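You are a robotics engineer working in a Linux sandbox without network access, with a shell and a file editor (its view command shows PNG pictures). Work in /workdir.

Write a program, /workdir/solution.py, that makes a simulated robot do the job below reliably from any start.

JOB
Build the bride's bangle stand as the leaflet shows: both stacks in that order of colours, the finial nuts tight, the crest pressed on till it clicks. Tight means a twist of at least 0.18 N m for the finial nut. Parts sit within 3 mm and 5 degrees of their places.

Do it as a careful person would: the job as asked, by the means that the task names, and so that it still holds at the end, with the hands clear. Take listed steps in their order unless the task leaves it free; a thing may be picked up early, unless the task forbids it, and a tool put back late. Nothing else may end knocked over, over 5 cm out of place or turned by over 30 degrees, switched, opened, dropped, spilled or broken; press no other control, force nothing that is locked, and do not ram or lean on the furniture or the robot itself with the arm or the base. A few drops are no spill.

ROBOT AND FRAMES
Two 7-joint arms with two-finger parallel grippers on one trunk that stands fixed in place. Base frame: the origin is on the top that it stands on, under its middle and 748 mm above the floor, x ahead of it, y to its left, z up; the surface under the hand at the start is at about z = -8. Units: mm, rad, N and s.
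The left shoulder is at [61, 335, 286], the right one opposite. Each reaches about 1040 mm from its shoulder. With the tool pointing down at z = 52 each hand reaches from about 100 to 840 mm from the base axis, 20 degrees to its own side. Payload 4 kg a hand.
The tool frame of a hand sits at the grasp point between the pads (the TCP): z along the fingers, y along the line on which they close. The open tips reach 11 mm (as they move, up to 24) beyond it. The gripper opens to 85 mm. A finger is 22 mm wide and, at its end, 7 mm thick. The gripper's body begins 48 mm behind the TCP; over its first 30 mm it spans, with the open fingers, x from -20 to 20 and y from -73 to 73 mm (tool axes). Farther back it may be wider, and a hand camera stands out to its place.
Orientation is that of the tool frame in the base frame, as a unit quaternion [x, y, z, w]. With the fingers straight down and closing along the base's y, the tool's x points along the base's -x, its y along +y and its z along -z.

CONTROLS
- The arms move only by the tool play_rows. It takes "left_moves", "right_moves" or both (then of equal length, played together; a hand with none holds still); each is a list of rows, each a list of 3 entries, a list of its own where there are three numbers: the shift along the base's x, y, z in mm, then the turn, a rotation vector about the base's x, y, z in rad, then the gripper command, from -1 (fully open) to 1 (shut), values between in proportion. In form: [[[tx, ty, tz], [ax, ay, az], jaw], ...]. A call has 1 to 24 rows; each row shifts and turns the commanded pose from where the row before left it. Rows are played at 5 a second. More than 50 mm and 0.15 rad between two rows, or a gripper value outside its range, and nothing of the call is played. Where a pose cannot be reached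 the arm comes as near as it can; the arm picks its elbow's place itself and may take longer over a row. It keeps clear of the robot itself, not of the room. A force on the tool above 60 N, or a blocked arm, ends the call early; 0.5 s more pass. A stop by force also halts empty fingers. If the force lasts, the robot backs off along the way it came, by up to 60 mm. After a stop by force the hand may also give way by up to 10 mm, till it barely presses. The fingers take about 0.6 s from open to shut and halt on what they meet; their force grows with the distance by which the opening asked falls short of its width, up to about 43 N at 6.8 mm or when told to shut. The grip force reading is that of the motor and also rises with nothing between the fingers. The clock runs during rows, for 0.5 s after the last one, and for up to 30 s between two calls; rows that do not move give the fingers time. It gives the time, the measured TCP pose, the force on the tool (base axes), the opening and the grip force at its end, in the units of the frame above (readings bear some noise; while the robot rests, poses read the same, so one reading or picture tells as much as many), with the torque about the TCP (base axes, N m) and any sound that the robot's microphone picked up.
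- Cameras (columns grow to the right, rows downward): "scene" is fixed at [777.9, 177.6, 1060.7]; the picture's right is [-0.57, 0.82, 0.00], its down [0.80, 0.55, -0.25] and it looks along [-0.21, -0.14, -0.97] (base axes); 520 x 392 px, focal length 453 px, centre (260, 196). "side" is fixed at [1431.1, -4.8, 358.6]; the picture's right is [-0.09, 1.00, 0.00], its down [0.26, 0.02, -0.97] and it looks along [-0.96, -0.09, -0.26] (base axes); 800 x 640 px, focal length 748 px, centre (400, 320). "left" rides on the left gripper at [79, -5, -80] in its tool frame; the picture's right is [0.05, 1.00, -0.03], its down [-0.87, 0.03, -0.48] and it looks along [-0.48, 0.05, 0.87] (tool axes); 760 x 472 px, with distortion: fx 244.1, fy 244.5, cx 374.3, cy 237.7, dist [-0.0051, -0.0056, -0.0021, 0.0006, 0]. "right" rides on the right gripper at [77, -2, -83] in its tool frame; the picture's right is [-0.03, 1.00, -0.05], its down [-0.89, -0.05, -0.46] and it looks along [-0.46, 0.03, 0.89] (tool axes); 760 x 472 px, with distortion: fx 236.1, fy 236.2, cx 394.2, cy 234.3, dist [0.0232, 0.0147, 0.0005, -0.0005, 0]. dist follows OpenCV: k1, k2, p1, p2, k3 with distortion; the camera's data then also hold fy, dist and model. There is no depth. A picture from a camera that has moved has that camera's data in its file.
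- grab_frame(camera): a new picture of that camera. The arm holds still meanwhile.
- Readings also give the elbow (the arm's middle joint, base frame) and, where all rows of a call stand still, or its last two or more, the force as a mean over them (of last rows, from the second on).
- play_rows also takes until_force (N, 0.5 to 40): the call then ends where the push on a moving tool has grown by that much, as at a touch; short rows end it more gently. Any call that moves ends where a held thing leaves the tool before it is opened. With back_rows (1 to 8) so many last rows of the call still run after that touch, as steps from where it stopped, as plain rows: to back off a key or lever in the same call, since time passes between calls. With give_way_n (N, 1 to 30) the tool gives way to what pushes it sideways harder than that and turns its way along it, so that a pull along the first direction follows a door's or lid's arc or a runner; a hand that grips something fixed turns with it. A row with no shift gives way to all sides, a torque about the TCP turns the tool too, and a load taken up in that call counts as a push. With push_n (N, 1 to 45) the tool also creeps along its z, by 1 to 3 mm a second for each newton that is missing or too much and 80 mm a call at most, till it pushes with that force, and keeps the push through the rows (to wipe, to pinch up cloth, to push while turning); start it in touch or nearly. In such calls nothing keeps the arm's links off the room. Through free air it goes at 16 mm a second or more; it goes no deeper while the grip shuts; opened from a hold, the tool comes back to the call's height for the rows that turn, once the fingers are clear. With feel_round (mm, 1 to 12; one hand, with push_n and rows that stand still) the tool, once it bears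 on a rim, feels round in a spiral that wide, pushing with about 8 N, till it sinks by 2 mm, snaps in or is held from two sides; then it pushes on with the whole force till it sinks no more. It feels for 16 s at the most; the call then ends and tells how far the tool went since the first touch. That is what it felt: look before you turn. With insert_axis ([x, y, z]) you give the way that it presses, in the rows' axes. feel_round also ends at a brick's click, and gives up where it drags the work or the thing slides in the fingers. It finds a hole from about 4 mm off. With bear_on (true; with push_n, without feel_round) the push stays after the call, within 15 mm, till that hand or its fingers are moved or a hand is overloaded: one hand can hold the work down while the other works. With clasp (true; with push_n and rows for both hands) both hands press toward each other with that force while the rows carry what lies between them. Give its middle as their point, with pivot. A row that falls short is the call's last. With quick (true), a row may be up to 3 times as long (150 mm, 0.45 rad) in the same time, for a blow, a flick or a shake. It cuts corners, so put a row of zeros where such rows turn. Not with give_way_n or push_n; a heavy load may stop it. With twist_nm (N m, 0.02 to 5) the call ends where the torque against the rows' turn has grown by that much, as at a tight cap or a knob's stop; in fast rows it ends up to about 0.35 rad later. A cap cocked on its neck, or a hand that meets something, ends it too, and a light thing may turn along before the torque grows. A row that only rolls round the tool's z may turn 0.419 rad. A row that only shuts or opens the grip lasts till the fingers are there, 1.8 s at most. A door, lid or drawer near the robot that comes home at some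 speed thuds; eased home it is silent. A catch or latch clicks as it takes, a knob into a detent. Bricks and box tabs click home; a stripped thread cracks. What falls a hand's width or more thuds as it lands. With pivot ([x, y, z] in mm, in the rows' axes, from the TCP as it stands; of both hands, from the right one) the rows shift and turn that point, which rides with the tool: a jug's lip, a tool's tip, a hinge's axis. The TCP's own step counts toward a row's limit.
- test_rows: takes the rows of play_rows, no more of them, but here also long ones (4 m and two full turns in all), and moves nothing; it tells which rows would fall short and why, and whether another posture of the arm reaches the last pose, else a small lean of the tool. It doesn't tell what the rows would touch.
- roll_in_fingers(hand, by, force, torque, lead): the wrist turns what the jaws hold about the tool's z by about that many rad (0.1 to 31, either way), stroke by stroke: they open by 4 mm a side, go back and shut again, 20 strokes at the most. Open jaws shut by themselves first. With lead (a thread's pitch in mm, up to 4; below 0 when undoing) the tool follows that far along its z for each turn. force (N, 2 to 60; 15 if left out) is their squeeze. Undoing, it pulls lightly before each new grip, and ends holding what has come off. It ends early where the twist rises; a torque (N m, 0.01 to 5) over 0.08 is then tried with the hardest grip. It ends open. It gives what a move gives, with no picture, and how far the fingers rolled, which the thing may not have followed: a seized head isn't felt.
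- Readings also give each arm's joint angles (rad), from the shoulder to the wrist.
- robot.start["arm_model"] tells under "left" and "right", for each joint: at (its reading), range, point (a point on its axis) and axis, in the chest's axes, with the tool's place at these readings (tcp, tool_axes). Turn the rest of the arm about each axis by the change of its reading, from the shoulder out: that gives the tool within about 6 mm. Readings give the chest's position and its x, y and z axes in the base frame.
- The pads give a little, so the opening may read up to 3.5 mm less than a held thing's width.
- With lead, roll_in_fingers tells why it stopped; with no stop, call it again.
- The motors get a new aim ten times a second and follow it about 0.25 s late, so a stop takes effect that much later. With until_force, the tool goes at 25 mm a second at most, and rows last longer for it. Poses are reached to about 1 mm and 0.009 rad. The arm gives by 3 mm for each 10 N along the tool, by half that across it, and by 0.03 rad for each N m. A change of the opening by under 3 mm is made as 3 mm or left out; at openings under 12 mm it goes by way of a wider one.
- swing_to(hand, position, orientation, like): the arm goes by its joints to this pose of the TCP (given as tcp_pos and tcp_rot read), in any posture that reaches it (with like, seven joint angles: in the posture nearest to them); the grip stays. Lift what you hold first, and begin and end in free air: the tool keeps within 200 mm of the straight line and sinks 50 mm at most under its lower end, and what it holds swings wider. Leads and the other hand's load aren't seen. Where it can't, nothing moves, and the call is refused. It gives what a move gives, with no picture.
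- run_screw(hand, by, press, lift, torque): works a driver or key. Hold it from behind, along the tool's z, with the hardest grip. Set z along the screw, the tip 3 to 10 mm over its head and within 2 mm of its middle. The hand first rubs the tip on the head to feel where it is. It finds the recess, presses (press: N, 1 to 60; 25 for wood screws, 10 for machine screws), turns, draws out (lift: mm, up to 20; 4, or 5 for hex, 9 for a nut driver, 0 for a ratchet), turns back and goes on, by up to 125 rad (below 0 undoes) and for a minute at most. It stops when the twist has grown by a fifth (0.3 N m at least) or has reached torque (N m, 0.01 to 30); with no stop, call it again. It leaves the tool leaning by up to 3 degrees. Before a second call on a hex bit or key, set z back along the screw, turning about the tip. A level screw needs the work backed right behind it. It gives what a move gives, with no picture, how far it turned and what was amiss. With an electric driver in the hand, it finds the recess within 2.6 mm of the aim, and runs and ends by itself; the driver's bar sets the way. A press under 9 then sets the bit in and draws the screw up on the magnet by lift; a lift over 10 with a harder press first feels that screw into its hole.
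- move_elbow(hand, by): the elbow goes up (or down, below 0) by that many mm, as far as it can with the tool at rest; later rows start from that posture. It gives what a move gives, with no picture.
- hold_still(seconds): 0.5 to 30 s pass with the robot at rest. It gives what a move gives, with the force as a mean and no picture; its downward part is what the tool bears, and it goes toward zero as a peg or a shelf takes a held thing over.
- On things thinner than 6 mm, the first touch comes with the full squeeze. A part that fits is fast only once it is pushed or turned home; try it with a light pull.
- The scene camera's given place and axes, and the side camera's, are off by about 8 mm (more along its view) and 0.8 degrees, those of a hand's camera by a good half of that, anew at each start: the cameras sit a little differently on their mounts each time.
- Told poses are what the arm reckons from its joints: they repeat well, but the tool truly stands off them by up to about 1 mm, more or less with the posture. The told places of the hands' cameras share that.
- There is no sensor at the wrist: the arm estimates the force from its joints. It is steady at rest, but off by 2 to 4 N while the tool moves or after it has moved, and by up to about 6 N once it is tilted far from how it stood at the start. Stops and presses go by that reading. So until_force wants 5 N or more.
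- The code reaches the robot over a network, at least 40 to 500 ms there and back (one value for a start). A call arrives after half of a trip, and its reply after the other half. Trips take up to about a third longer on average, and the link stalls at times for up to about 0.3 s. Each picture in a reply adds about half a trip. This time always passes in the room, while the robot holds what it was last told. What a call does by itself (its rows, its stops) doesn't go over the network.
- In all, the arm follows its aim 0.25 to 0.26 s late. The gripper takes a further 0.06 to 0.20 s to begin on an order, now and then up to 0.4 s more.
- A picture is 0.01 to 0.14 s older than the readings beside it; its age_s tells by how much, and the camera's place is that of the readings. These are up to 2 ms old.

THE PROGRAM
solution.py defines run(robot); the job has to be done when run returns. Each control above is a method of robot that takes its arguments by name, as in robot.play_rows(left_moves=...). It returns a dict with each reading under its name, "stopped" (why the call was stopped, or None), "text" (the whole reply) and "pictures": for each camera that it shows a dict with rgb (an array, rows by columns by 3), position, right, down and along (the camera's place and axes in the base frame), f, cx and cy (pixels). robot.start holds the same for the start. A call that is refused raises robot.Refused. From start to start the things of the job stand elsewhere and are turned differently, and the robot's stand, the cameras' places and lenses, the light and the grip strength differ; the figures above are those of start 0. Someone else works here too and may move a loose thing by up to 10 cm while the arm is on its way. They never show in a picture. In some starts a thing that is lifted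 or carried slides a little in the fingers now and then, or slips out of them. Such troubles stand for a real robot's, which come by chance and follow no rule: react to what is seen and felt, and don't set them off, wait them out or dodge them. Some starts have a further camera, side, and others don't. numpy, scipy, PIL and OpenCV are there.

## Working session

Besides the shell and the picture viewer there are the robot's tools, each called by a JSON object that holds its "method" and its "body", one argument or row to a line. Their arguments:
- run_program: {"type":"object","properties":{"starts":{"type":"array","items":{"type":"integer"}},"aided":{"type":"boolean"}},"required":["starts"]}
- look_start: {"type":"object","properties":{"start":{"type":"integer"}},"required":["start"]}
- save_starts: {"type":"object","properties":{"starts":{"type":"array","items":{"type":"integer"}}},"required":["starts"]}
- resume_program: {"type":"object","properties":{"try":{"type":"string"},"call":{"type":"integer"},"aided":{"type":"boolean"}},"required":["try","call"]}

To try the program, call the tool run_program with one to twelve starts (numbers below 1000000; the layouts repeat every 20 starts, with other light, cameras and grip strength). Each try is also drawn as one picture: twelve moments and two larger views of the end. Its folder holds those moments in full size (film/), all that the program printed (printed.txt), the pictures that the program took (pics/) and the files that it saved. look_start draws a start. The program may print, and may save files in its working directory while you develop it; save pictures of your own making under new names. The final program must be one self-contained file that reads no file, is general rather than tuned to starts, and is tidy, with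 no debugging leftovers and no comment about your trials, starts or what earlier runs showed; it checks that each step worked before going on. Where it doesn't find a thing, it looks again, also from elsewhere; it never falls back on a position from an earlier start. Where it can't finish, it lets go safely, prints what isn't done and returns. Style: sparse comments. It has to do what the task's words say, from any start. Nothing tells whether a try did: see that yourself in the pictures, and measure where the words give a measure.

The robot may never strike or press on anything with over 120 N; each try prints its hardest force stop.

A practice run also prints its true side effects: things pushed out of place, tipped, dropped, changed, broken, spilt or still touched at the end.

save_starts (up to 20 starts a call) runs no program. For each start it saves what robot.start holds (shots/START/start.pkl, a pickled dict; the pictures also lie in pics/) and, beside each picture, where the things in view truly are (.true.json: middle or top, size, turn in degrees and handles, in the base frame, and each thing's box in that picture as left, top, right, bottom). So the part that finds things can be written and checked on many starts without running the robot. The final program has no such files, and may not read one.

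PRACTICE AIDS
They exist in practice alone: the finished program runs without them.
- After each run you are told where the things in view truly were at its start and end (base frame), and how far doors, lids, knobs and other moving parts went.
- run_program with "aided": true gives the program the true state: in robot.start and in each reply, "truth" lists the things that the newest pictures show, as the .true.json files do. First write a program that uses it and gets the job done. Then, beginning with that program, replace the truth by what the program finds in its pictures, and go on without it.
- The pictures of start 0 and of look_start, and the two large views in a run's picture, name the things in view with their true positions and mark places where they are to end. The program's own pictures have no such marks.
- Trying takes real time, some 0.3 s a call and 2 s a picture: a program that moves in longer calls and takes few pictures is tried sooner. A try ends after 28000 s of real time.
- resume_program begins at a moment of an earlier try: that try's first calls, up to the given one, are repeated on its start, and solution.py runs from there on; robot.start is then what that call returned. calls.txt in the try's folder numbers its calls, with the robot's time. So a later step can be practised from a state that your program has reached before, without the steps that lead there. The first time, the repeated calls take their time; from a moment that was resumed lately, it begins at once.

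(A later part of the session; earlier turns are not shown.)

```bash
cd /workdir && grep -nE "(^|[^.a-z])(log|print)\(" solution.py; grep -n -A7 "def on_level" src/*.py; awk 'length>130 {print FILENAME": "$0}' src/*.py | grep -v "#DEV"; cat src/c_cam.py src/d_zparts.py | grep -v "#DEV"
```

```text
2796:        print("The bangle stand is built.")
2798:        print(f"Stopped because {trouble}. Not done: {', '.join(name for name, _ in steps)}.")
src/c_cam.py:37:    def on_level(self, pixels, z):
src/c_cam.py-38-        rays = self.rays(pixels)
src/c_cam.py-39-        return self.eye + rays * (z - self.eye[2]) / rays[:, 2:]
src/c_cam.py-40-
src/c_cam.py-41-    def blot(self, mask, corners):
src/c_cam.py-42-        """Clears the pixels of the mask that a convex solid covers."""
src/c_cam.py-43-        depth = (corners - self.eye) @ self.T[:3, 2] - 20
src/c_cam.py-44-        front, back = depth > 0, depth <= 0
src/f_scene.py:             points = points[np.argsort(abs((points - middle) @ normal))[:max(12, np.sum(abs((points - middle) @ normal) < limit))]]
src/f_scene.py:             (gilt, seen), (wood, shown) = (view.sample(view.project(apply(face, self.size * spots))[None]) for spots in (flowers, plain))
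src/f_scene.py:             return name == thing.kind and share > 0.25 and (thing.quality > 0.56 or self.rests(thing) and not self.is_caught(thing))
src/f_scene.py:             adopt(kind, [hint.T for hint in hints if family(hint.kind) == kind] + self.guesses(kind, views, plans, low, high, step))
src/f_scene.py:                 adopt("ring", self.stray_bangles(colour, views, np.maximum(low, self.top.min(0)), np.minimum(high, self.top.max(0))))
src/i_grasp.py:         return s * width, [(cost + far + abs(tilt) / 40, pinch(apply(T, s * np.array(point)), closing, up, tilt, s * depth, s * width))
src/i_grasp.py:         return [ways(2 * ROLL_RADIUS, end + [((0, 0, 13), 0.5), ((0, 0, 0), 1)], (x, -x), y, span(90, 10), [(16, 0), (11, 1.5), (4, 5)])]
src/i_grasp.py:         return [ways(2 * BAR_HALF[1], points, (y, -y), z * np.sign(z[2]), span(30, 10) if upright else span(50, 25), [(BAR_HALF[2] - 1, 0)])]
src/i_grasp.py:     first = np.argmax(room > np.minimum(room[:, rises <= seat.slide].max(1) - 0.3, 3)[:, None], 1) if seat.slide else np.zeros(len(room), int)
src/i_grasp.py:     tools = np.array([pose(spot, turn_onto(EZ, lean[:, 2]) @ R) for lean in leans for R in yaws(15, first=DOWN)]) @ pose(-tip_reach(0) * EZ)
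src/i_grasp.py:     for shift, arm in itertools.product(shifts[np.argsort(-openness)[:20]], sorted(cell.arms, key=lambda arm: arm is not cell.active)):
src/k_job.py:             goals = {thing: self.stands(thing) if kind in ("nut", "crest") and thing.axis[2] < 0.97 else [seat] for thing in things}
# ---------------------------------------------------------------- cameras

class View:
    """A picture with its camera; mount corrects the told place of the camera."""

    def __init__(self, picture, mount=None, cast=0.0):
        self.cast = cast
        self.rgb = np.ascontiguousarray(picture["rgb"], np.uint8)
        self.told = frame(picture["position"], picture["along"], picture["right"])
        self.f = np.array([picture["f"], picture.get("fy", picture["f"])])
        self.centre = np.array([picture["cx"], picture["cy"]]) - PIXEL_MIDDLE
        self.dist = np.array(picture.get("dist", np.zeros(5)), float)
        self.size = np.array(self.rgb.shape[1::-1])
        self.open = np.ones(self.rgb.shape[:2], np.uint8)
        self.remount(np.eye(4) if mount is None else mount)

    def remount(self, mount):
        self.T = self.told @ mount
        self.eye = self.T[:3, 3]

    def project(self, points):
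        c = (np.asarray(points, float) - self.eye) @ self.T[:3, :3]
        depth = np.maximum(c[..., 2], 1e-3)
        x, y = np.clip(c[..., 0] / depth, -20, 20), np.clip(c[..., 1] / depth, -20, 20)
        k1, k2, p1, p2, k3 = self.dist
        r2 = np.minimum(x * x + y * y, 4.5)
        k = 1 + r2 * (k1 + r2 * (k2 + r2 * k3))
        xy = np.stack([x * k + 2 * p1 * x * y + p2 * (r2 + 2 * x * x),
                       y * k + 2 * p2 * x * y + p1 * (r2 + 2 * y * y)], -1)
        return xy * self.f + self.centre

    def rays(self, pixels):
        xy = (np.asarray(pixels, float).reshape(-1, 1, 2) - self.centre) / self.f
        xy = cv2.undistortPointsIter(xy, np.eye(3), self.dist, None, None, (cv2.TERM_CRITERIA_COUNT, 20, 0))[:, 0]
        return unit(np.column_stack([xy, np.ones(len(xy))])) @ self.T[:3, :3].T

    def on_level(self, pixels, z):
        rays = self.rays(pixels)
        return self.eye + rays * (z - self.eye[2]) / rays[:, 2:]

    def blot(self, mask, corners):
        """Clears the pixels of the mask that a convex solid covers."""
        depth = (corners - self.eye) @ self.T[:3, 2] - 20
        front, back = depth > 0, depth <= 0
        if front.any():
            share = (depth[front, None] / (depth[front, None] - depth[back]))[..., None]
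            cuts = corners[front, None] * (1 - share) + corners[back] * share
            pixels = self.project(np.vstack([corners[front], cuts.reshape(-1, 3)]))
            cv2.fillConvexPoly(mask, cv2.convexHull(np.round(pixels).astype(np.int32)), 0)

    def cover(self, body, T):
        """Marks the pixels that a held body covers."""
        for solid in body.solids:
            for corners in solid.convex_parts():
                self.blot(self.open, apply(T, corners))
        self.open = cv2.erode(self.open, np.ones((5, 5)))

    def hide(self, tool, width):
        """Marks the pixels that the camera's own gripper covers."""
        h, tip = width / 2, tip_reach(width)
        pieces = [(11.3, [(h - 0.3, tip), (h + 7.5, tip), (h - 0.3, tip - 40), (h + 7.5, tip - 40)]),
                  (8.0, [(h + 5, tip - 5), (h + 15, tip - 5), (h + 5, tip - 45), (h + 16, tip - 45)]),
                  (16.0, [(h, tip - 38), (h + 36, tip - 38), (h / 2 + 56, -90), (30, -90)]),
                  (20.5, [(h + 1, tip - 40), (h + 14, tip - 38), (5, -77), (25, -90)]),
                  (17.0, [(0, -46), (24, -47), (43, -70), (43, -90), (0, -90)])]
        for (x, outline), sign in itertools.product(pieces, (-1, 1)):
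            corners = [(side * x, sign * y, z) for y, z in outline for side in (-1, 1)]
            self.blot(self.open, apply(tool, corners))
        self.open = cv2.erode(self.open, np.ones((3, 3)))

    def sample(self, pixels, image=None):
        """Colours at a 2-D array of pixels, and whether each is in plain view."""
        pixels = pixels.astype(np.float32)
        colours = cv2.remap(self.rgb if image is None else image, pixels, None, cv2.INTER_LINEAR,
                            borderMode=cv2.BORDER_REPLICATE)
        return colours, cv2.remap(self.open, pixels, None, cv2.INTER_NEAREST) > 0


PIXEL_MIDDLE = 0.5


def landmarks(view):
    """SIFT features of the view turned to look straight down: rays in camera axes, descriptors."""
    f, half = 300.0, 440
    u, v = np.meshgrid(*[(np.arange(1.5, 2 * half, 4) - half) / f] * 2)
    pixels = cv2.resize(np.float32(view.project(view.eye + np.stack([u, -v, -np.ones_like(u)], -1))), None, fx=4, fy=4)
    image, seen = view.sample(pixels)
    seen &= norm((pixels - view.centre) / view.f) < 1.5
    mask = cv2.erode(seen.astype(np.uint8), np.ones((13, 13)), borderValue=0)
    left, top, columns, rows = cv2.boundingRect(seen.astype(np.uint8))
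    window = np.s_[top:top + rows, left:left + columns]
    sift = cv2.SIFT_create(1200, contrastThreshold=0.02, enable_precise_upscale=True)
    keys, descriptors = sift.detectAndCompute(cv2.cvtColor(image, cv2.COLOR_RGB2GRAY)[window], mask[window])
    if not keys:
        return np.zeros((0, 3)), np.zeros((0, 128), np.float32)
    small = np.array([k.size < 14 for k in keys])
    uv = (np.array([k.pt for k in keys]) + (left, top) - half) / f
    rays = unit(np.column_stack([uv[:, 0], -uv[:, 1], -np.ones(len(uv))]))
    return (rays @ view.T[:3, :3])[small], descriptors[small]


def intersect(eyes, rays, track):
    """For each track, the point nearest to its rays."""
    P = np.eye(3) - rays[:, :, None] * rays[:, None]
    A, b = np.zeros((track.max() + 1, 3, 3)), np.zeros((track.max() + 1, 3, 1))
    np.add.at(A, track, P)
    np.add.at(b, track, P @ eyes[..., None])
    return np.linalg.solve(A + 1e-9 * np.eye(3), b)[..., 0]


def link_landmarks(views, slack):
    """Tracks of features seen in several views: view index, track index and ray of each sighting."""
    marks = [view.marks for view in views]
    first = np.cumsum([0] + [len(m[0]) for m in marks])
    links = [np.zeros((0, 2), int)]
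    for i, j in itertools.combinations(range(len(views)), 2):
        base = views[j].eye - views[i].eye
        if norm(base) < 30 or min(len(marks[i][0]), len(marks[j][0])) < 5:
            continue
        a, b = marks[i][0] @ views[i].T[:3, :3].T, marks[j][0] @ views[j].T[:3, :3].T
        unlike = np.sqrt(np.maximum(2 - 2 * unit(np.sqrt(marks[i][1])) @ unit(np.sqrt(marks[j][1])).T, 0))
        unlike[abs(unit(np.cross(a, base)) @ b.T) > slack] = 0.6
        best, rows = unlike.argmin(1), np.arange(len(a))
        second = np.partition(unlike, 1, 1)[:, 1]
        good = (unlike.argmin(0)[best] == rows) & (unlike[rows, best] < np.minimum(0.75 * second, 0.4))
        links.append(np.column_stack([first[i] + rows[good], first[j] + best[good]]))
    links = np.concatenate(links)
    graph = coo_matrix((np.ones(len(links)), links.T), shape=(first[-1],) * 2)
    track = connected_components(graph, directed=False)[1]
    index = np.repeat(np.arange(len(views)), np.diff(first))
    rays = np.concatenate([m[0] for m in marks])
    return index, track, rays


def calibrate(views, mount):
    """Finds how the camera truly sits on the hand. Returns that and the features' places."""
    if len(views) < 3:
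        raise Trouble("too few views to find the camera's place")
    x = np.concatenate([mount[:3, 3], 300 * rotvec(mount[:3, :3])])
    told = np.array([view.told for view in views])

    def misses(x):
        T = (told @ pose(x[:3], rotmat(x[3:] / 300)))[index]
        eyes, world = T[:, :3, 3], (T[:, :3, :3] @ rays[..., None])[..., 0]
        points = intersect(eyes, world, track)
        return 240 * (unit(points[track] - eyes) - world), points

    for view in views:
        if not hasattr(view, "marks"):
            view.marks = landmarks(view)
    for slack, limit in ((0.05, 7.0), (0.012, 1.8)):
        index, track, rays = link_landmarks(views, slack)
        keep = np.bincount(track)[track] > 1
        for cut in (4 * limit, limit, None):
            keep &= np.bincount(track, keep)[track] > 1
            index, rays, track = index[keep], rays[keep], np.unique(track[keep], return_inverse=True)[1]
            if len(track) < 60:
                raise Trouble("too few features to find the camera's place")
            keep = norm(misses(x)[0]) < (cut or np.inf)
        for spread in np.geomspace(limit / 2, 0.4, 8):
            miss = misses(x)[0].ravel()
            J = np.array([misses(x + step)[0].ravel() - miss for step in 0.1 * np.eye(6)]) / 0.1
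            weighted = J * (norm(J.T) < 5) / (1 + (miss / spread) ** 2)
            x = x - np.linalg.solve(weighted @ J.T + 0.01 * np.eye(6), weighted @ miss + 0.01 * x)
        mount = pose(x[:3], rotmat(x[3:] / 300))
        for view in views:
            view.remount(mount)
    miss, points = misses(x)
    return mount, points[np.bincount(track) > 2]


# ---------------------------------------------------------------- the kit, at unit size (mm)

GROUND = ("table", "tray")
COLOURS = ("gold", "red", "white", "green")
PAIRS = ("gold", "gold", "red", "red", "white", "green")
NAMES = {"roll": "velvet roll", "bar": "cross bar", "nut": "finial nut", "crest": "crest",
         **{colour: f"{colour} bangle" for colour in COLOURS}}
RING_HEIGHT = {"gold": 16.8, "red": 13.8, "white": 13.2, "green": 13.2}
RING_RADIUS, ROLL_RADIUS, ROLL_LENGTH = 28.7, 23.6, 94.2
PLATE_TOP, POST_OFFSET, POST_TOP = 19.6, 50.5, 132.6
BAR_HALF = np.array([69.5, 13.1, 4.7])
BAR_TOP = PLATE_TOP + ROLL_LENGTH + 2 * BAR_HALF[2]
NUT_RADIUS, NUT_BELLY, NUT_HEIGHT = 12.3, 14.0, 34.3
PIN_LENGTH, COLLAR_RADIUS, COLLAR_HEIGHT, CREST_HEIGHT = 8.4, 8.3, 8.4, 47.5
LEAF_HALF, LEAF_WIDEST = np.array([17.0, 2.5]), 22.5
HOLDER_HEIGHT = 9.4
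TRAY_HALF, TRAY_HEIGHT = np.array([138.0, 120.0]), 8.0
LEAFLET_HALF, LEAFLET_SLOPE, LEAFLET_MIDDLE = np.array([210.0, 150.0]), 60.0, 135.0
LEAFLET_ICONS = [(28, 110), (109, 110), (190, 110), (-132, 22), (-52, 22), (28, 22)]


def rectangle(x, y, corner=0.0):
    a = np.linspace(0, np.pi / 2, 7 if corner else 1)
    quarter = np.column_stack([x - corner + corner * np.cos(a), y - corner + corner * np.sin(a)])
    return np.vstack([quarter, quarter[::-1] * [-1, 1], -quarter, quarter[::-1] * [1, -1]])


def rosette(centre, petals, root, widest, half_width, tip):
    petal = np.array([(root, 0, 0), (widest, -half_width, 0), (tip, 0, 0), (widest, half_width, 0)])
    return [petal @ turn(EZ, 360 * i / petals) + centre for i in range(petals)]


def make_kit(s):
    """The parts' bodies at size s."""
    def lathe(profile, steps, x=0.0):
        return Lathe(s * np.array(profile), (s * x, 0, 0), steps)

    def tube(inner, outer, height, bevel_r, bevel_z):
        h = height / 2
        return lathe([(inner, -h), (outer - bevel_r, -h), (outer, bevel_z - h), (outer, h - bevel_z),
                      (outer - bevel_r, h), (inner, h)], 48)

    def drawn(lines, normal=EZ):
        return [drawn_line(s * line, normal) for line in lines]

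    kit = {colour: Body(tube(25.1, RING_RADIUS, height, 0.8, 0.8)) for colour, height in RING_HEIGHT.items()}
    kit["roll"] = Body(tube(4.6, ROLL_RADIUS, ROLL_LENGTH, 5.0, 4.0))
    posts = (-POST_OFFSET, POST_OFFSET)
    post = [(0, PLATE_TOP), (3.65, PLATE_TOP), (3.65, POST_TOP - 1), (2.7, POST_TOP), (0, POST_TOP)]
    kit["base"] = Body(Prism(s * rectangle(102, 48.5, 39), s * 5, s * (PLATE_TOP - 1)),
                       *[lathe(post, 16, x) for x in posts],
                       lines=drawn([p for x in posts for p in rosette((x, 0, PLATE_TOP), 16, 10.5, 27.5, 5.2, 39)]))
    x, y, z = BAR_HALF
    holes = [circle(16) * r + (at, 0, z) for at, r in ((-POST_OFFSET, 4.5), (0, 3.6), (POST_OFFSET, 4.5))]
    flowers = [p for at in posts for p in rosette((at / 2, 0, z), 8, 2.4, 6.4, 2.2, 9.6)]
    inlay = [np.insert(rectangle(x - inset, y - inset, 7 - inset), 2, z, 1) for inset in (1.5, 2.9)]
    kit["bar"] = Body(Prism(s * rectangle(x, y), -s * z, s * z),
                      lines=drawn(holes * 4 + flowers + inlay) + drawn([hole * [1, 1, -1] for hole in holes] * 2, -EZ))
    kit["nut"] = Body(lathe([(0, 10), (3.6, 10), (3.6, 0), (10.4, 0), (10.4, 2.8), (8.5, 4.8), (NUT_RADIUS, 9),
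                             (NUT_RADIUS, 18.8), (2.3, 29.5), (0, NUT_HEIGHT)], 24))
    leaf = np.array([(6.5, COLLAR_HEIGHT), (LEAF_HALF[0], LEAF_WIDEST), (12.1, 36.3), (0, CREST_HEIGHT)])
    jewel = [line for side in (-1, 1) for line in
             drawn([circle(14)[:, [0, 2, 1]] * (3.5, 0, 6) + (0, 2.9 * side, 27.5)], side * EY)]
    kit["crest"] = Body(lathe([(0, -PIN_LENGTH), (1.6, -PIN_LENGTH), (2.9, 1.6 - PIN_LENGTH), (2.9, 0), (COLLAR_RADIUS, 0),
                               (COLLAR_RADIUS, COLLAR_HEIGHT), (0, COLLAR_HEIGHT)], 20),
                        Prism(s * np.vstack([leaf, leaf[-2::-1] * [-1, 1]]), -LEAF_HALF[1] * s, LEAF_HALF[1] * s, turn(EX, 90)),
                        lines=jewel)
    kit["holder"] = Body(lathe([(3.4, 0), (12.3, 0), (12.3, HOLDER_HEIGHT), (3.4, HOLDER_HEIGHT)], 24))
    return kit


def make_sheet(s):
    """The leaflet's sheet with the lines between its panels."""
    lines = [[(-201, y, 0), (201, y, 0)] for y in (119.5, 32.3, -55.5, -143.3)]
    lines += [[(x, 119.5, 0), (x, -55.5, 0)] for x in np.linspace(-201, 201, 6)]
    return Body(Prism(s * rectangle(*LEAFLET_HALF), -1.5, 0),
                lines=[np.concatenate(edge_pieces(*s * np.array(line), EZ, EZ, True)) for line in lines])


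def make_easel(leaflet, table):
    ground = frame(np.append(leaflet.p[:2], table), EZ, leaflet.T[:3, 0])
    strut = Prism([(-75, 0), (85, 0), (45, 200)], -175, 175, np.array([EY, EZ, EX]).T)
    return Thing("easel", Body(Box((-212, -80, 0), (212, 110, 6)), strut), ground, berth=2.0)


def make_fixtures(shoulders):
    """The camera mast and the arms' feet."""
    mast = Body(Lathe([(0, -20), (55, -20), (55, 10), (49, 10), (49, 90), (0, 90)]), Box((-45, -30, 75), (85, 30, 130)),
                Prism([(-35, 100), (22, 100), (-150, 900), (-215, 900)], -20, 20, turn(EX, 90)))
    foot = Body(Box((-62, -62, -20), (62, 62, 6)), Lathe([(0, 0), (48, 0), (48, 200), (58, 250), (58, 345), (0, 345)]))
    return [Thing("robot", mast, pose(), 6.0)] + [Thing("robot", foot, pose((*at[:2], 0)), 8.0) for at in shoulders]
```

```bash
cd /workdir && ls && wc -l src/*.py && awk 'length>130 {print FILENAME": "FNR": "$0}' src/*.py | grep -v "#DEV"
```

```text
bak
build.py
dev.py
drift.py
dry.py
e1.py
e10.py
e11.py
e2.py
e3.py
e4.py
e5.py
e6.py
e7.py
e8.py
e9.py
exp
fake.py
job0.py
last.py
lg.py
mont.py
ov.py
pics
rep.py
runs
shots
solution.py
src
start0
sub.py
t1.py
t10.py
t11.py
t12.py
t13.py
t14.py
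t15.py
t16.py
t17.py
t18.py
t19.py
t2.py
t20.py
t21.py
t22.py
t23.py
t24.py
t25.py
t26.py
t27.py
t28.py
t29.py
t3.py
t30.out
t30.py
t31.py
t32.py
t33.pkl
t33.py
t34.py
t35.py
t36.py
t37.py
t38.py
t39.py
t4.py
t40.py
t41.py
t42.py
t5.py
t6.py
t7.py
t8.py
t9.py
tw.py
v
views.pkl
   115 src/a_geom.py
    26 src/a_zdev.py
    86 src/b_kin.py
   172 src/c_cam.py
   208 src/d_shape.py
    93 src/d_zparts.py
   149 src/e_fit.py
   721 src/f_scene.py
   336 src/g_arm.py
   183 src/h_cell.py
   223 src/i_grasp.py
   274 src/j_handling.py
   276 src/k_job.py
    17 src/z_main.py
  2879 total
src/f_scene.py: 351:             points = points[np.argsort(abs((points - middle) @ normal))[:max(12, np.sum(abs((points - middle) @ normal) < limit))]]
src/f_scene.py: 609:             (gilt, seen), (wood, shown) = (view.sample(view.project(apply(face, self.size * spots))[None]) for spots in (flowers, plain))
src/f_scene.py: 634:             return name == thing.kind and share > 0.25 and (thing.quality > 0.56 or self.rests(thing) and not self.is_caught(thing))
src/f_scene.py: 691:             adopt(kind, [hint.T for hint in hints if family(hint.kind) == kind] + self.guesses(kind, views, plans, low, high, step))
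src/f_scene.py: 696:                 adopt("ring", self.stray_bangles(colour, views, np.maximum(low, self.top.min(0)), np.minimum(high, self.top.max(0))))
src/i_grasp.py: 30:         return s * width, [(cost + far + abs(tilt) / 40, pinch(apply(T, s * np.array(point)), closing, up, tilt, s * depth, s * width))
src/i_grasp.py: 42:         return [ways(2 * ROLL_RADIUS, end + [((0, 0, 13), 0.5), ((0, 0, 0), 1)], (x, -x), y, span(90, 10), [(16, 0), (11, 1.5), (4, 5)])]
src/i_grasp.py: 47:         return [ways(2 * BAR_HALF[1], points, (y, -y), z * np.sign(z[2]), span(30, 10) if upright else span(50, 25), [(BAR_HALF[2] - 1, 0)])]
src/i_grasp.py: 120:     first = np.argmax(room > np.minimum(room[:, rises <= seat.slide].max(1) - 0.3, 3)[:, None], 1) if seat.slide else np.zeros(len(room), int)
src/i_grasp.py: 204:     tools = np.array([pose(spot, turn_onto(EZ, lean[:, 2]) @ R) for lean in leans for R in yaws(15, first=DOWN)]) @ pose(-tip_reach(0) * EZ)
src/i_grasp.py: 205:     for shift, arm in itertools.product(shifts[np.argsort(-openness)[:20]], sorted(cell.arms, key=lambda arm: arm is not cell.active)):
src/k_job.py: 40:             goals = {thing: self.stands(thing) if kind in ("nut", "crest") and thing.axis[2] < 0.97 else [seat] for thing in things}
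```

```bash
cd /workdir && cat build.py && cat src/c_cam.py && cat src/z_main.py
```

```text
import glob,sys,re
final='final' in sys.argv
main=[a for a in sys.argv[1:] if a.endswith('.py')]
s=''.join(open(f).read() for f in sorted(glob.glob('/workdir/src/[a-y]_*.py'))+(main or ['/workdir/src/z_main.py']))
if final: s=''.join(l for l in s.splitlines(True) if '#DEV' not in l); s=re.sub(r'\n{4,}','\n\n\n',s).rstrip()+'\n'
open('/workdir/solution.py','w').write(s); compile(s,'solution.py','exec'); print(len(s.splitlines()),'lines')
# ---------------------------------------------------------------- cameras

class View:
    """A picture with its camera; mount corrects the told place of the camera."""

    def __init__(self, picture, mount=None, cast=0.0):
        self.cast = cast
        self.rgb = np.ascontiguousarray(picture["rgb"], np.uint8)
        self.told = frame(picture["position"], picture["along"], picture["right"])
        self.f = np.array([picture["f"], picture.get("fy", picture["f"])])
        self.centre = np.array([picture["cx"], picture["cy"]]) - PIXEL_MIDDLE
        self.dist = np.array(picture.get("dist", np.zeros(5)), float)
        self.size = np.array(self.rgb.shape[1::-1])
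        self.open = np.ones(self.rgb.shape[:2], np.uint8)
        self.remount(np.eye(4) if mount is None else mount)

    def remount(self, mount):
        self.T = self.told @ mount
        self.eye = self.T[:3, 3]

    def project(self, points):
        c = (np.asarray(points, float) - self.eye) @ self.T[:3, :3]
        depth = np.maximum(c[..., 2], 1e-3)
        x, y = np.clip(c[..., 0] / depth, -20, 20), np.clip(c[..., 1] / depth, -20, 20)
        k1, k2, p1, p2, k3 = self.dist
        r2 = np.minimum(x * x + y * y, 4.5)
        k = 1 + r2 * (k1 + r2 * (k2 + r2 * k3))
        xy = np.stack([x * k + 2 * p1 * x * y + p2 * (r2 + 2 * x * x),
                       y * k + 2 * p2 * x * y + p1 * (r2 + 2 * y * y)], -1)
        return xy * self.f + self.centre

    def rays(self, pixels):
        xy = (np.asarray(pixels, float).reshape(-1, 1, 2) - self.centre) / self.f
        xy = cv2.undistortPointsIter(xy, np.eye(3), self.dist, None, None, (cv2.TERM_CRITERIA_COUNT, 20, 0))[:, 0]
        return unit(np.column_stack([xy, np.ones(len(xy))])) @ self.T[:3, :3].T

    def on_level(self, pixels, z):
        rays = self.rays(pixels)
        return self.eye + rays * (z - self.eye[2]) / rays[:, 2:]

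    def blot(self, mask, corners):
        """Clears the pixels of the mask that a convex solid covers."""
        depth = (corners - self.eye) @ self.T[:3, 2] - 20
        front, back = depth > 0, depth <= 0
        if front.any():
            share = (depth[front, None] / (depth[front, None] - depth[back]))[..., None]
            cuts = corners[front, None] * (1 - share) + corners[back] * share
            pixels = self.project(np.vstack([corners[front], cuts.reshape(-1, 3)]))
            cv2.fillConvexPoly(mask, cv2.convexHull(np.round(pixels).astype(np.int32)), 0)

    def cover(self, body, T):
        """Marks the pixels that a held body covers."""
        for solid in body.solids:
            for corners in solid.convex_parts():
                self.blot(self.open, apply(T, corners))
        self.open = cv2.erode(self.open, np.ones((5, 5)))

    def hide(self, tool, width):
        """Marks the pixels that the camera's own gripper covers."""
        h, tip = width / 2, tip_reach(width)
        pieces = [(11.3, [(h - 0.3, tip), (h + 7.5, tip), (h - 0.3, tip - 40), (h + 7.5, tip - 40)]),
                  (8.0, [(h + 5, tip - 5), (h + 15, tip - 5), (h + 5, tip - 45), (h + 16, tip - 45)]),
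                  (16.0, [(h, tip - 38), (h + 36, tip - 38), (h / 2 + 56, -90), (30, -90)]),
                  (20.5, [(h + 1, tip - 40), (h + 14, tip - 38), (5, -77), (25, -90)]),
                  (17.0, [(0, -46), (24, -47), (43, -70), (43, -90), (0, -90)])]
        for (x, outline), sign in itertools.product(pieces, (-1, 1)):
            corners = [(side * x, sign * y, z) for y, z in outline for side in (-1, 1)]
            self.blot(self.open, apply(tool, corners))
        self.open = cv2.erode(self.open, np.ones((3, 3)))

    def sample(self, pixels, image=None):
        """Colours at a 2-D array of pixels, and whether each is in plain view."""
        pixels = pixels.astype(np.float32)
        colours = cv2.remap(self.rgb if image is None else image, pixels, None, cv2.INTER_LINEAR,
                            borderMode=cv2.BORDER_REPLICATE)
        return colours, cv2.remap(self.open, pixels, None, cv2.INTER_NEAREST) > 0


PIXEL_MIDDLE = 0.5


def landmarks(view):
    """SIFT features of the view turned to look straight down: rays in camera axes, descriptors."""
    f, half = 300.0, 440
    u, v = np.meshgrid(*[(np.arange(1.5, 2 * half, 4) - half) / f] * 2)
    pixels = cv2.resize(np.float32(view.project(view.eye + np.stack([u, -v, -np.ones_like(u)], -1))), None, fx=4, fy=4)
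    image, seen = view.sample(pixels)
    seen &= norm((pixels - view.centre) / view.f) < 1.5
    mask = cv2.erode(seen.astype(np.uint8), np.ones((13, 13)), borderValue=0)
    left, top, columns, rows = cv2.boundingRect(seen.astype(np.uint8))
    window = np.s_[top:top + rows, left:left + columns]
    sift = cv2.SIFT_create(1200, contrastThreshold=0.02, enable_precise_upscale=True)
    keys, descriptors = sift.detectAndCompute(cv2.cvtColor(image, cv2.COLOR_RGB2GRAY)[window], mask[window])
    if not keys:
        return np.zeros((0, 3)), np.zeros((0, 128), np.float32)
    small = np.array([k.size < 14 for k in keys])
    uv = (np.array([k.pt for k in keys]) + (left, top) - half) / f
    rays = unit(np.column_stack([uv[:, 0], -uv[:, 1], -np.ones(len(uv))]))
    return (rays @ view.T[:3, :3])[small], descriptors[small]


def intersect(eyes, rays, track):
    """For each track, the point nearest to its rays."""
    P = np.eye(3) - rays[:, :, None] * rays[:, None]
    A, b = np.zeros((track.max() + 1, 3, 3)), np.zeros((track.max() + 1, 3, 1))
    np.add.at(A, track, P)
    np.add.at(b, track, P @ eyes[..., None])
    return np.linalg.solve(A + 1e-9 * np.eye(3), b)[..., 0]


def link_landmarks(views, slack):
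    """Tracks of features seen in several views: view index, track index and ray of each sighting."""
    marks = [view.marks for view in views]
    first = np.cumsum([0] + [len(m[0]) for m in marks])
    links = [np.zeros((0, 2), int)]
    for i, j in itertools.combinations(range(len(views)), 2):
        base = views[j].eye - views[i].eye
        if norm(base) < 30 or min(len(marks[i][0]), len(marks[j][0])) < 5:
            continue
        a, b = marks[i][0] @ views[i].T[:3, :3].T, marks[j][0] @ views[j].T[:3, :3].T
        unlike = np.sqrt(np.maximum(2 - 2 * unit(np.sqrt(marks[i][1])) @ unit(np.sqrt(marks[j][1])).T, 0))
        unlike[abs(unit(np.cross(a, base)) @ b.T) > slack] = 0.6
        best, rows = unlike.argmin(1), np.arange(len(a))
        second = np.partition(unlike, 1, 1)[:, 1]
        good = (unlike.argmin(0)[best] == rows) & (unlike[rows, best] < np.minimum(0.75 * second, 0.4))
        links.append(np.column_stack([first[i] + rows[good], first[j] + best[good]]))
    links = np.concatenate(links)
    graph = coo_matrix((np.ones(len(links)), links.T), shape=(first[-1],) * 2)
    track = connected_components(graph, directed=False)[1]
    index = np.repeat(np.arange(len(views)), np.diff(first))
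    rays = np.concatenate([m[0] for m in marks])
    return index, track, rays


def calibrate(views, mount):
    """Finds how the camera truly sits on the hand. Returns that and the features' places."""
    if len(views) < 3:
        raise Trouble("too few views to find the camera's place")
    x = np.concatenate([mount[:3, 3], 300 * rotvec(mount[:3, :3])])
    told = np.array([view.told for view in views])

    def misses(x):
        T = (told @ pose(x[:3], rotmat(x[3:] / 300)))[index]
        eyes, world = T[:, :3, 3], (T[:, :3, :3] @ rays[..., None])[..., 0]
        points = intersect(eyes, world, track)
        return 240 * (unit(points[track] - eyes) - world), points

    for view in views:
        if not hasattr(view, "marks"):
            view.marks = landmarks(view)
    for slack, limit in ((0.05, 7.0), (0.012, 1.8)):
        index, track, rays = link_landmarks(views, slack)
        keep = np.bincount(track)[track] > 1
        for cut in (4 * limit, limit, None):
            keep &= np.bincount(track, keep)[track] > 1
            index, rays, track = index[keep], rays[keep], np.unique(track[keep], return_inverse=True)[1]
            if len(track) < 60:
                raise Trouble("too few features to find the camera's place")
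            keep = norm(misses(x)[0]) < (cut or np.inf)
        for spread in np.geomspace(limit / 2, 0.4, 8):
            miss = misses(x)[0].ravel()
            J = np.array([misses(x + step)[0].ravel() - miss for step in 0.1 * np.eye(6)]) / 0.1
            weighted = J * (norm(J.T) < 5) / (1 + (miss / spread) ** 2)
            x = x - np.linalg.solve(weighted @ J.T + 0.01 * np.eye(6), weighted @ miss + 0.01 * x)
        mount = pose(x[:3], rotmat(x[3:] / 300))
        for view in views:
            view.remount(mount)
    miss, points = misses(x)
    calibrate.info = (x, len(track), np.median(norm(miss)), index, track, rays) #DEV
    return mount, points[np.bincount(track) > 2]



def run(robot):
    robot = Spy(robot) #DEV
    job = Job(robot)
    steps = list(job.steps())
    try:
        while steps:
            len(steps) < 19 and job.save(18 - len(steps)); log("==", steps[0][0]) #DEV
            job.attempt(steps[0][1])
            steps.pop(0)
        print("The bangle stand is built.")
    except Trouble as trouble:
        print(f"Stopped because {trouble}. Not done: {', '.join(name for name, _ in steps)}.")
    except Exception: log(traceback.format_exc()); print(traceback.format_exc()[-400:]) #DEV
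    finally:
        job.finish()
    log("END", len(steps), time.process_time(), resource.getrusage(0).ru_maxrss) #DEV
```

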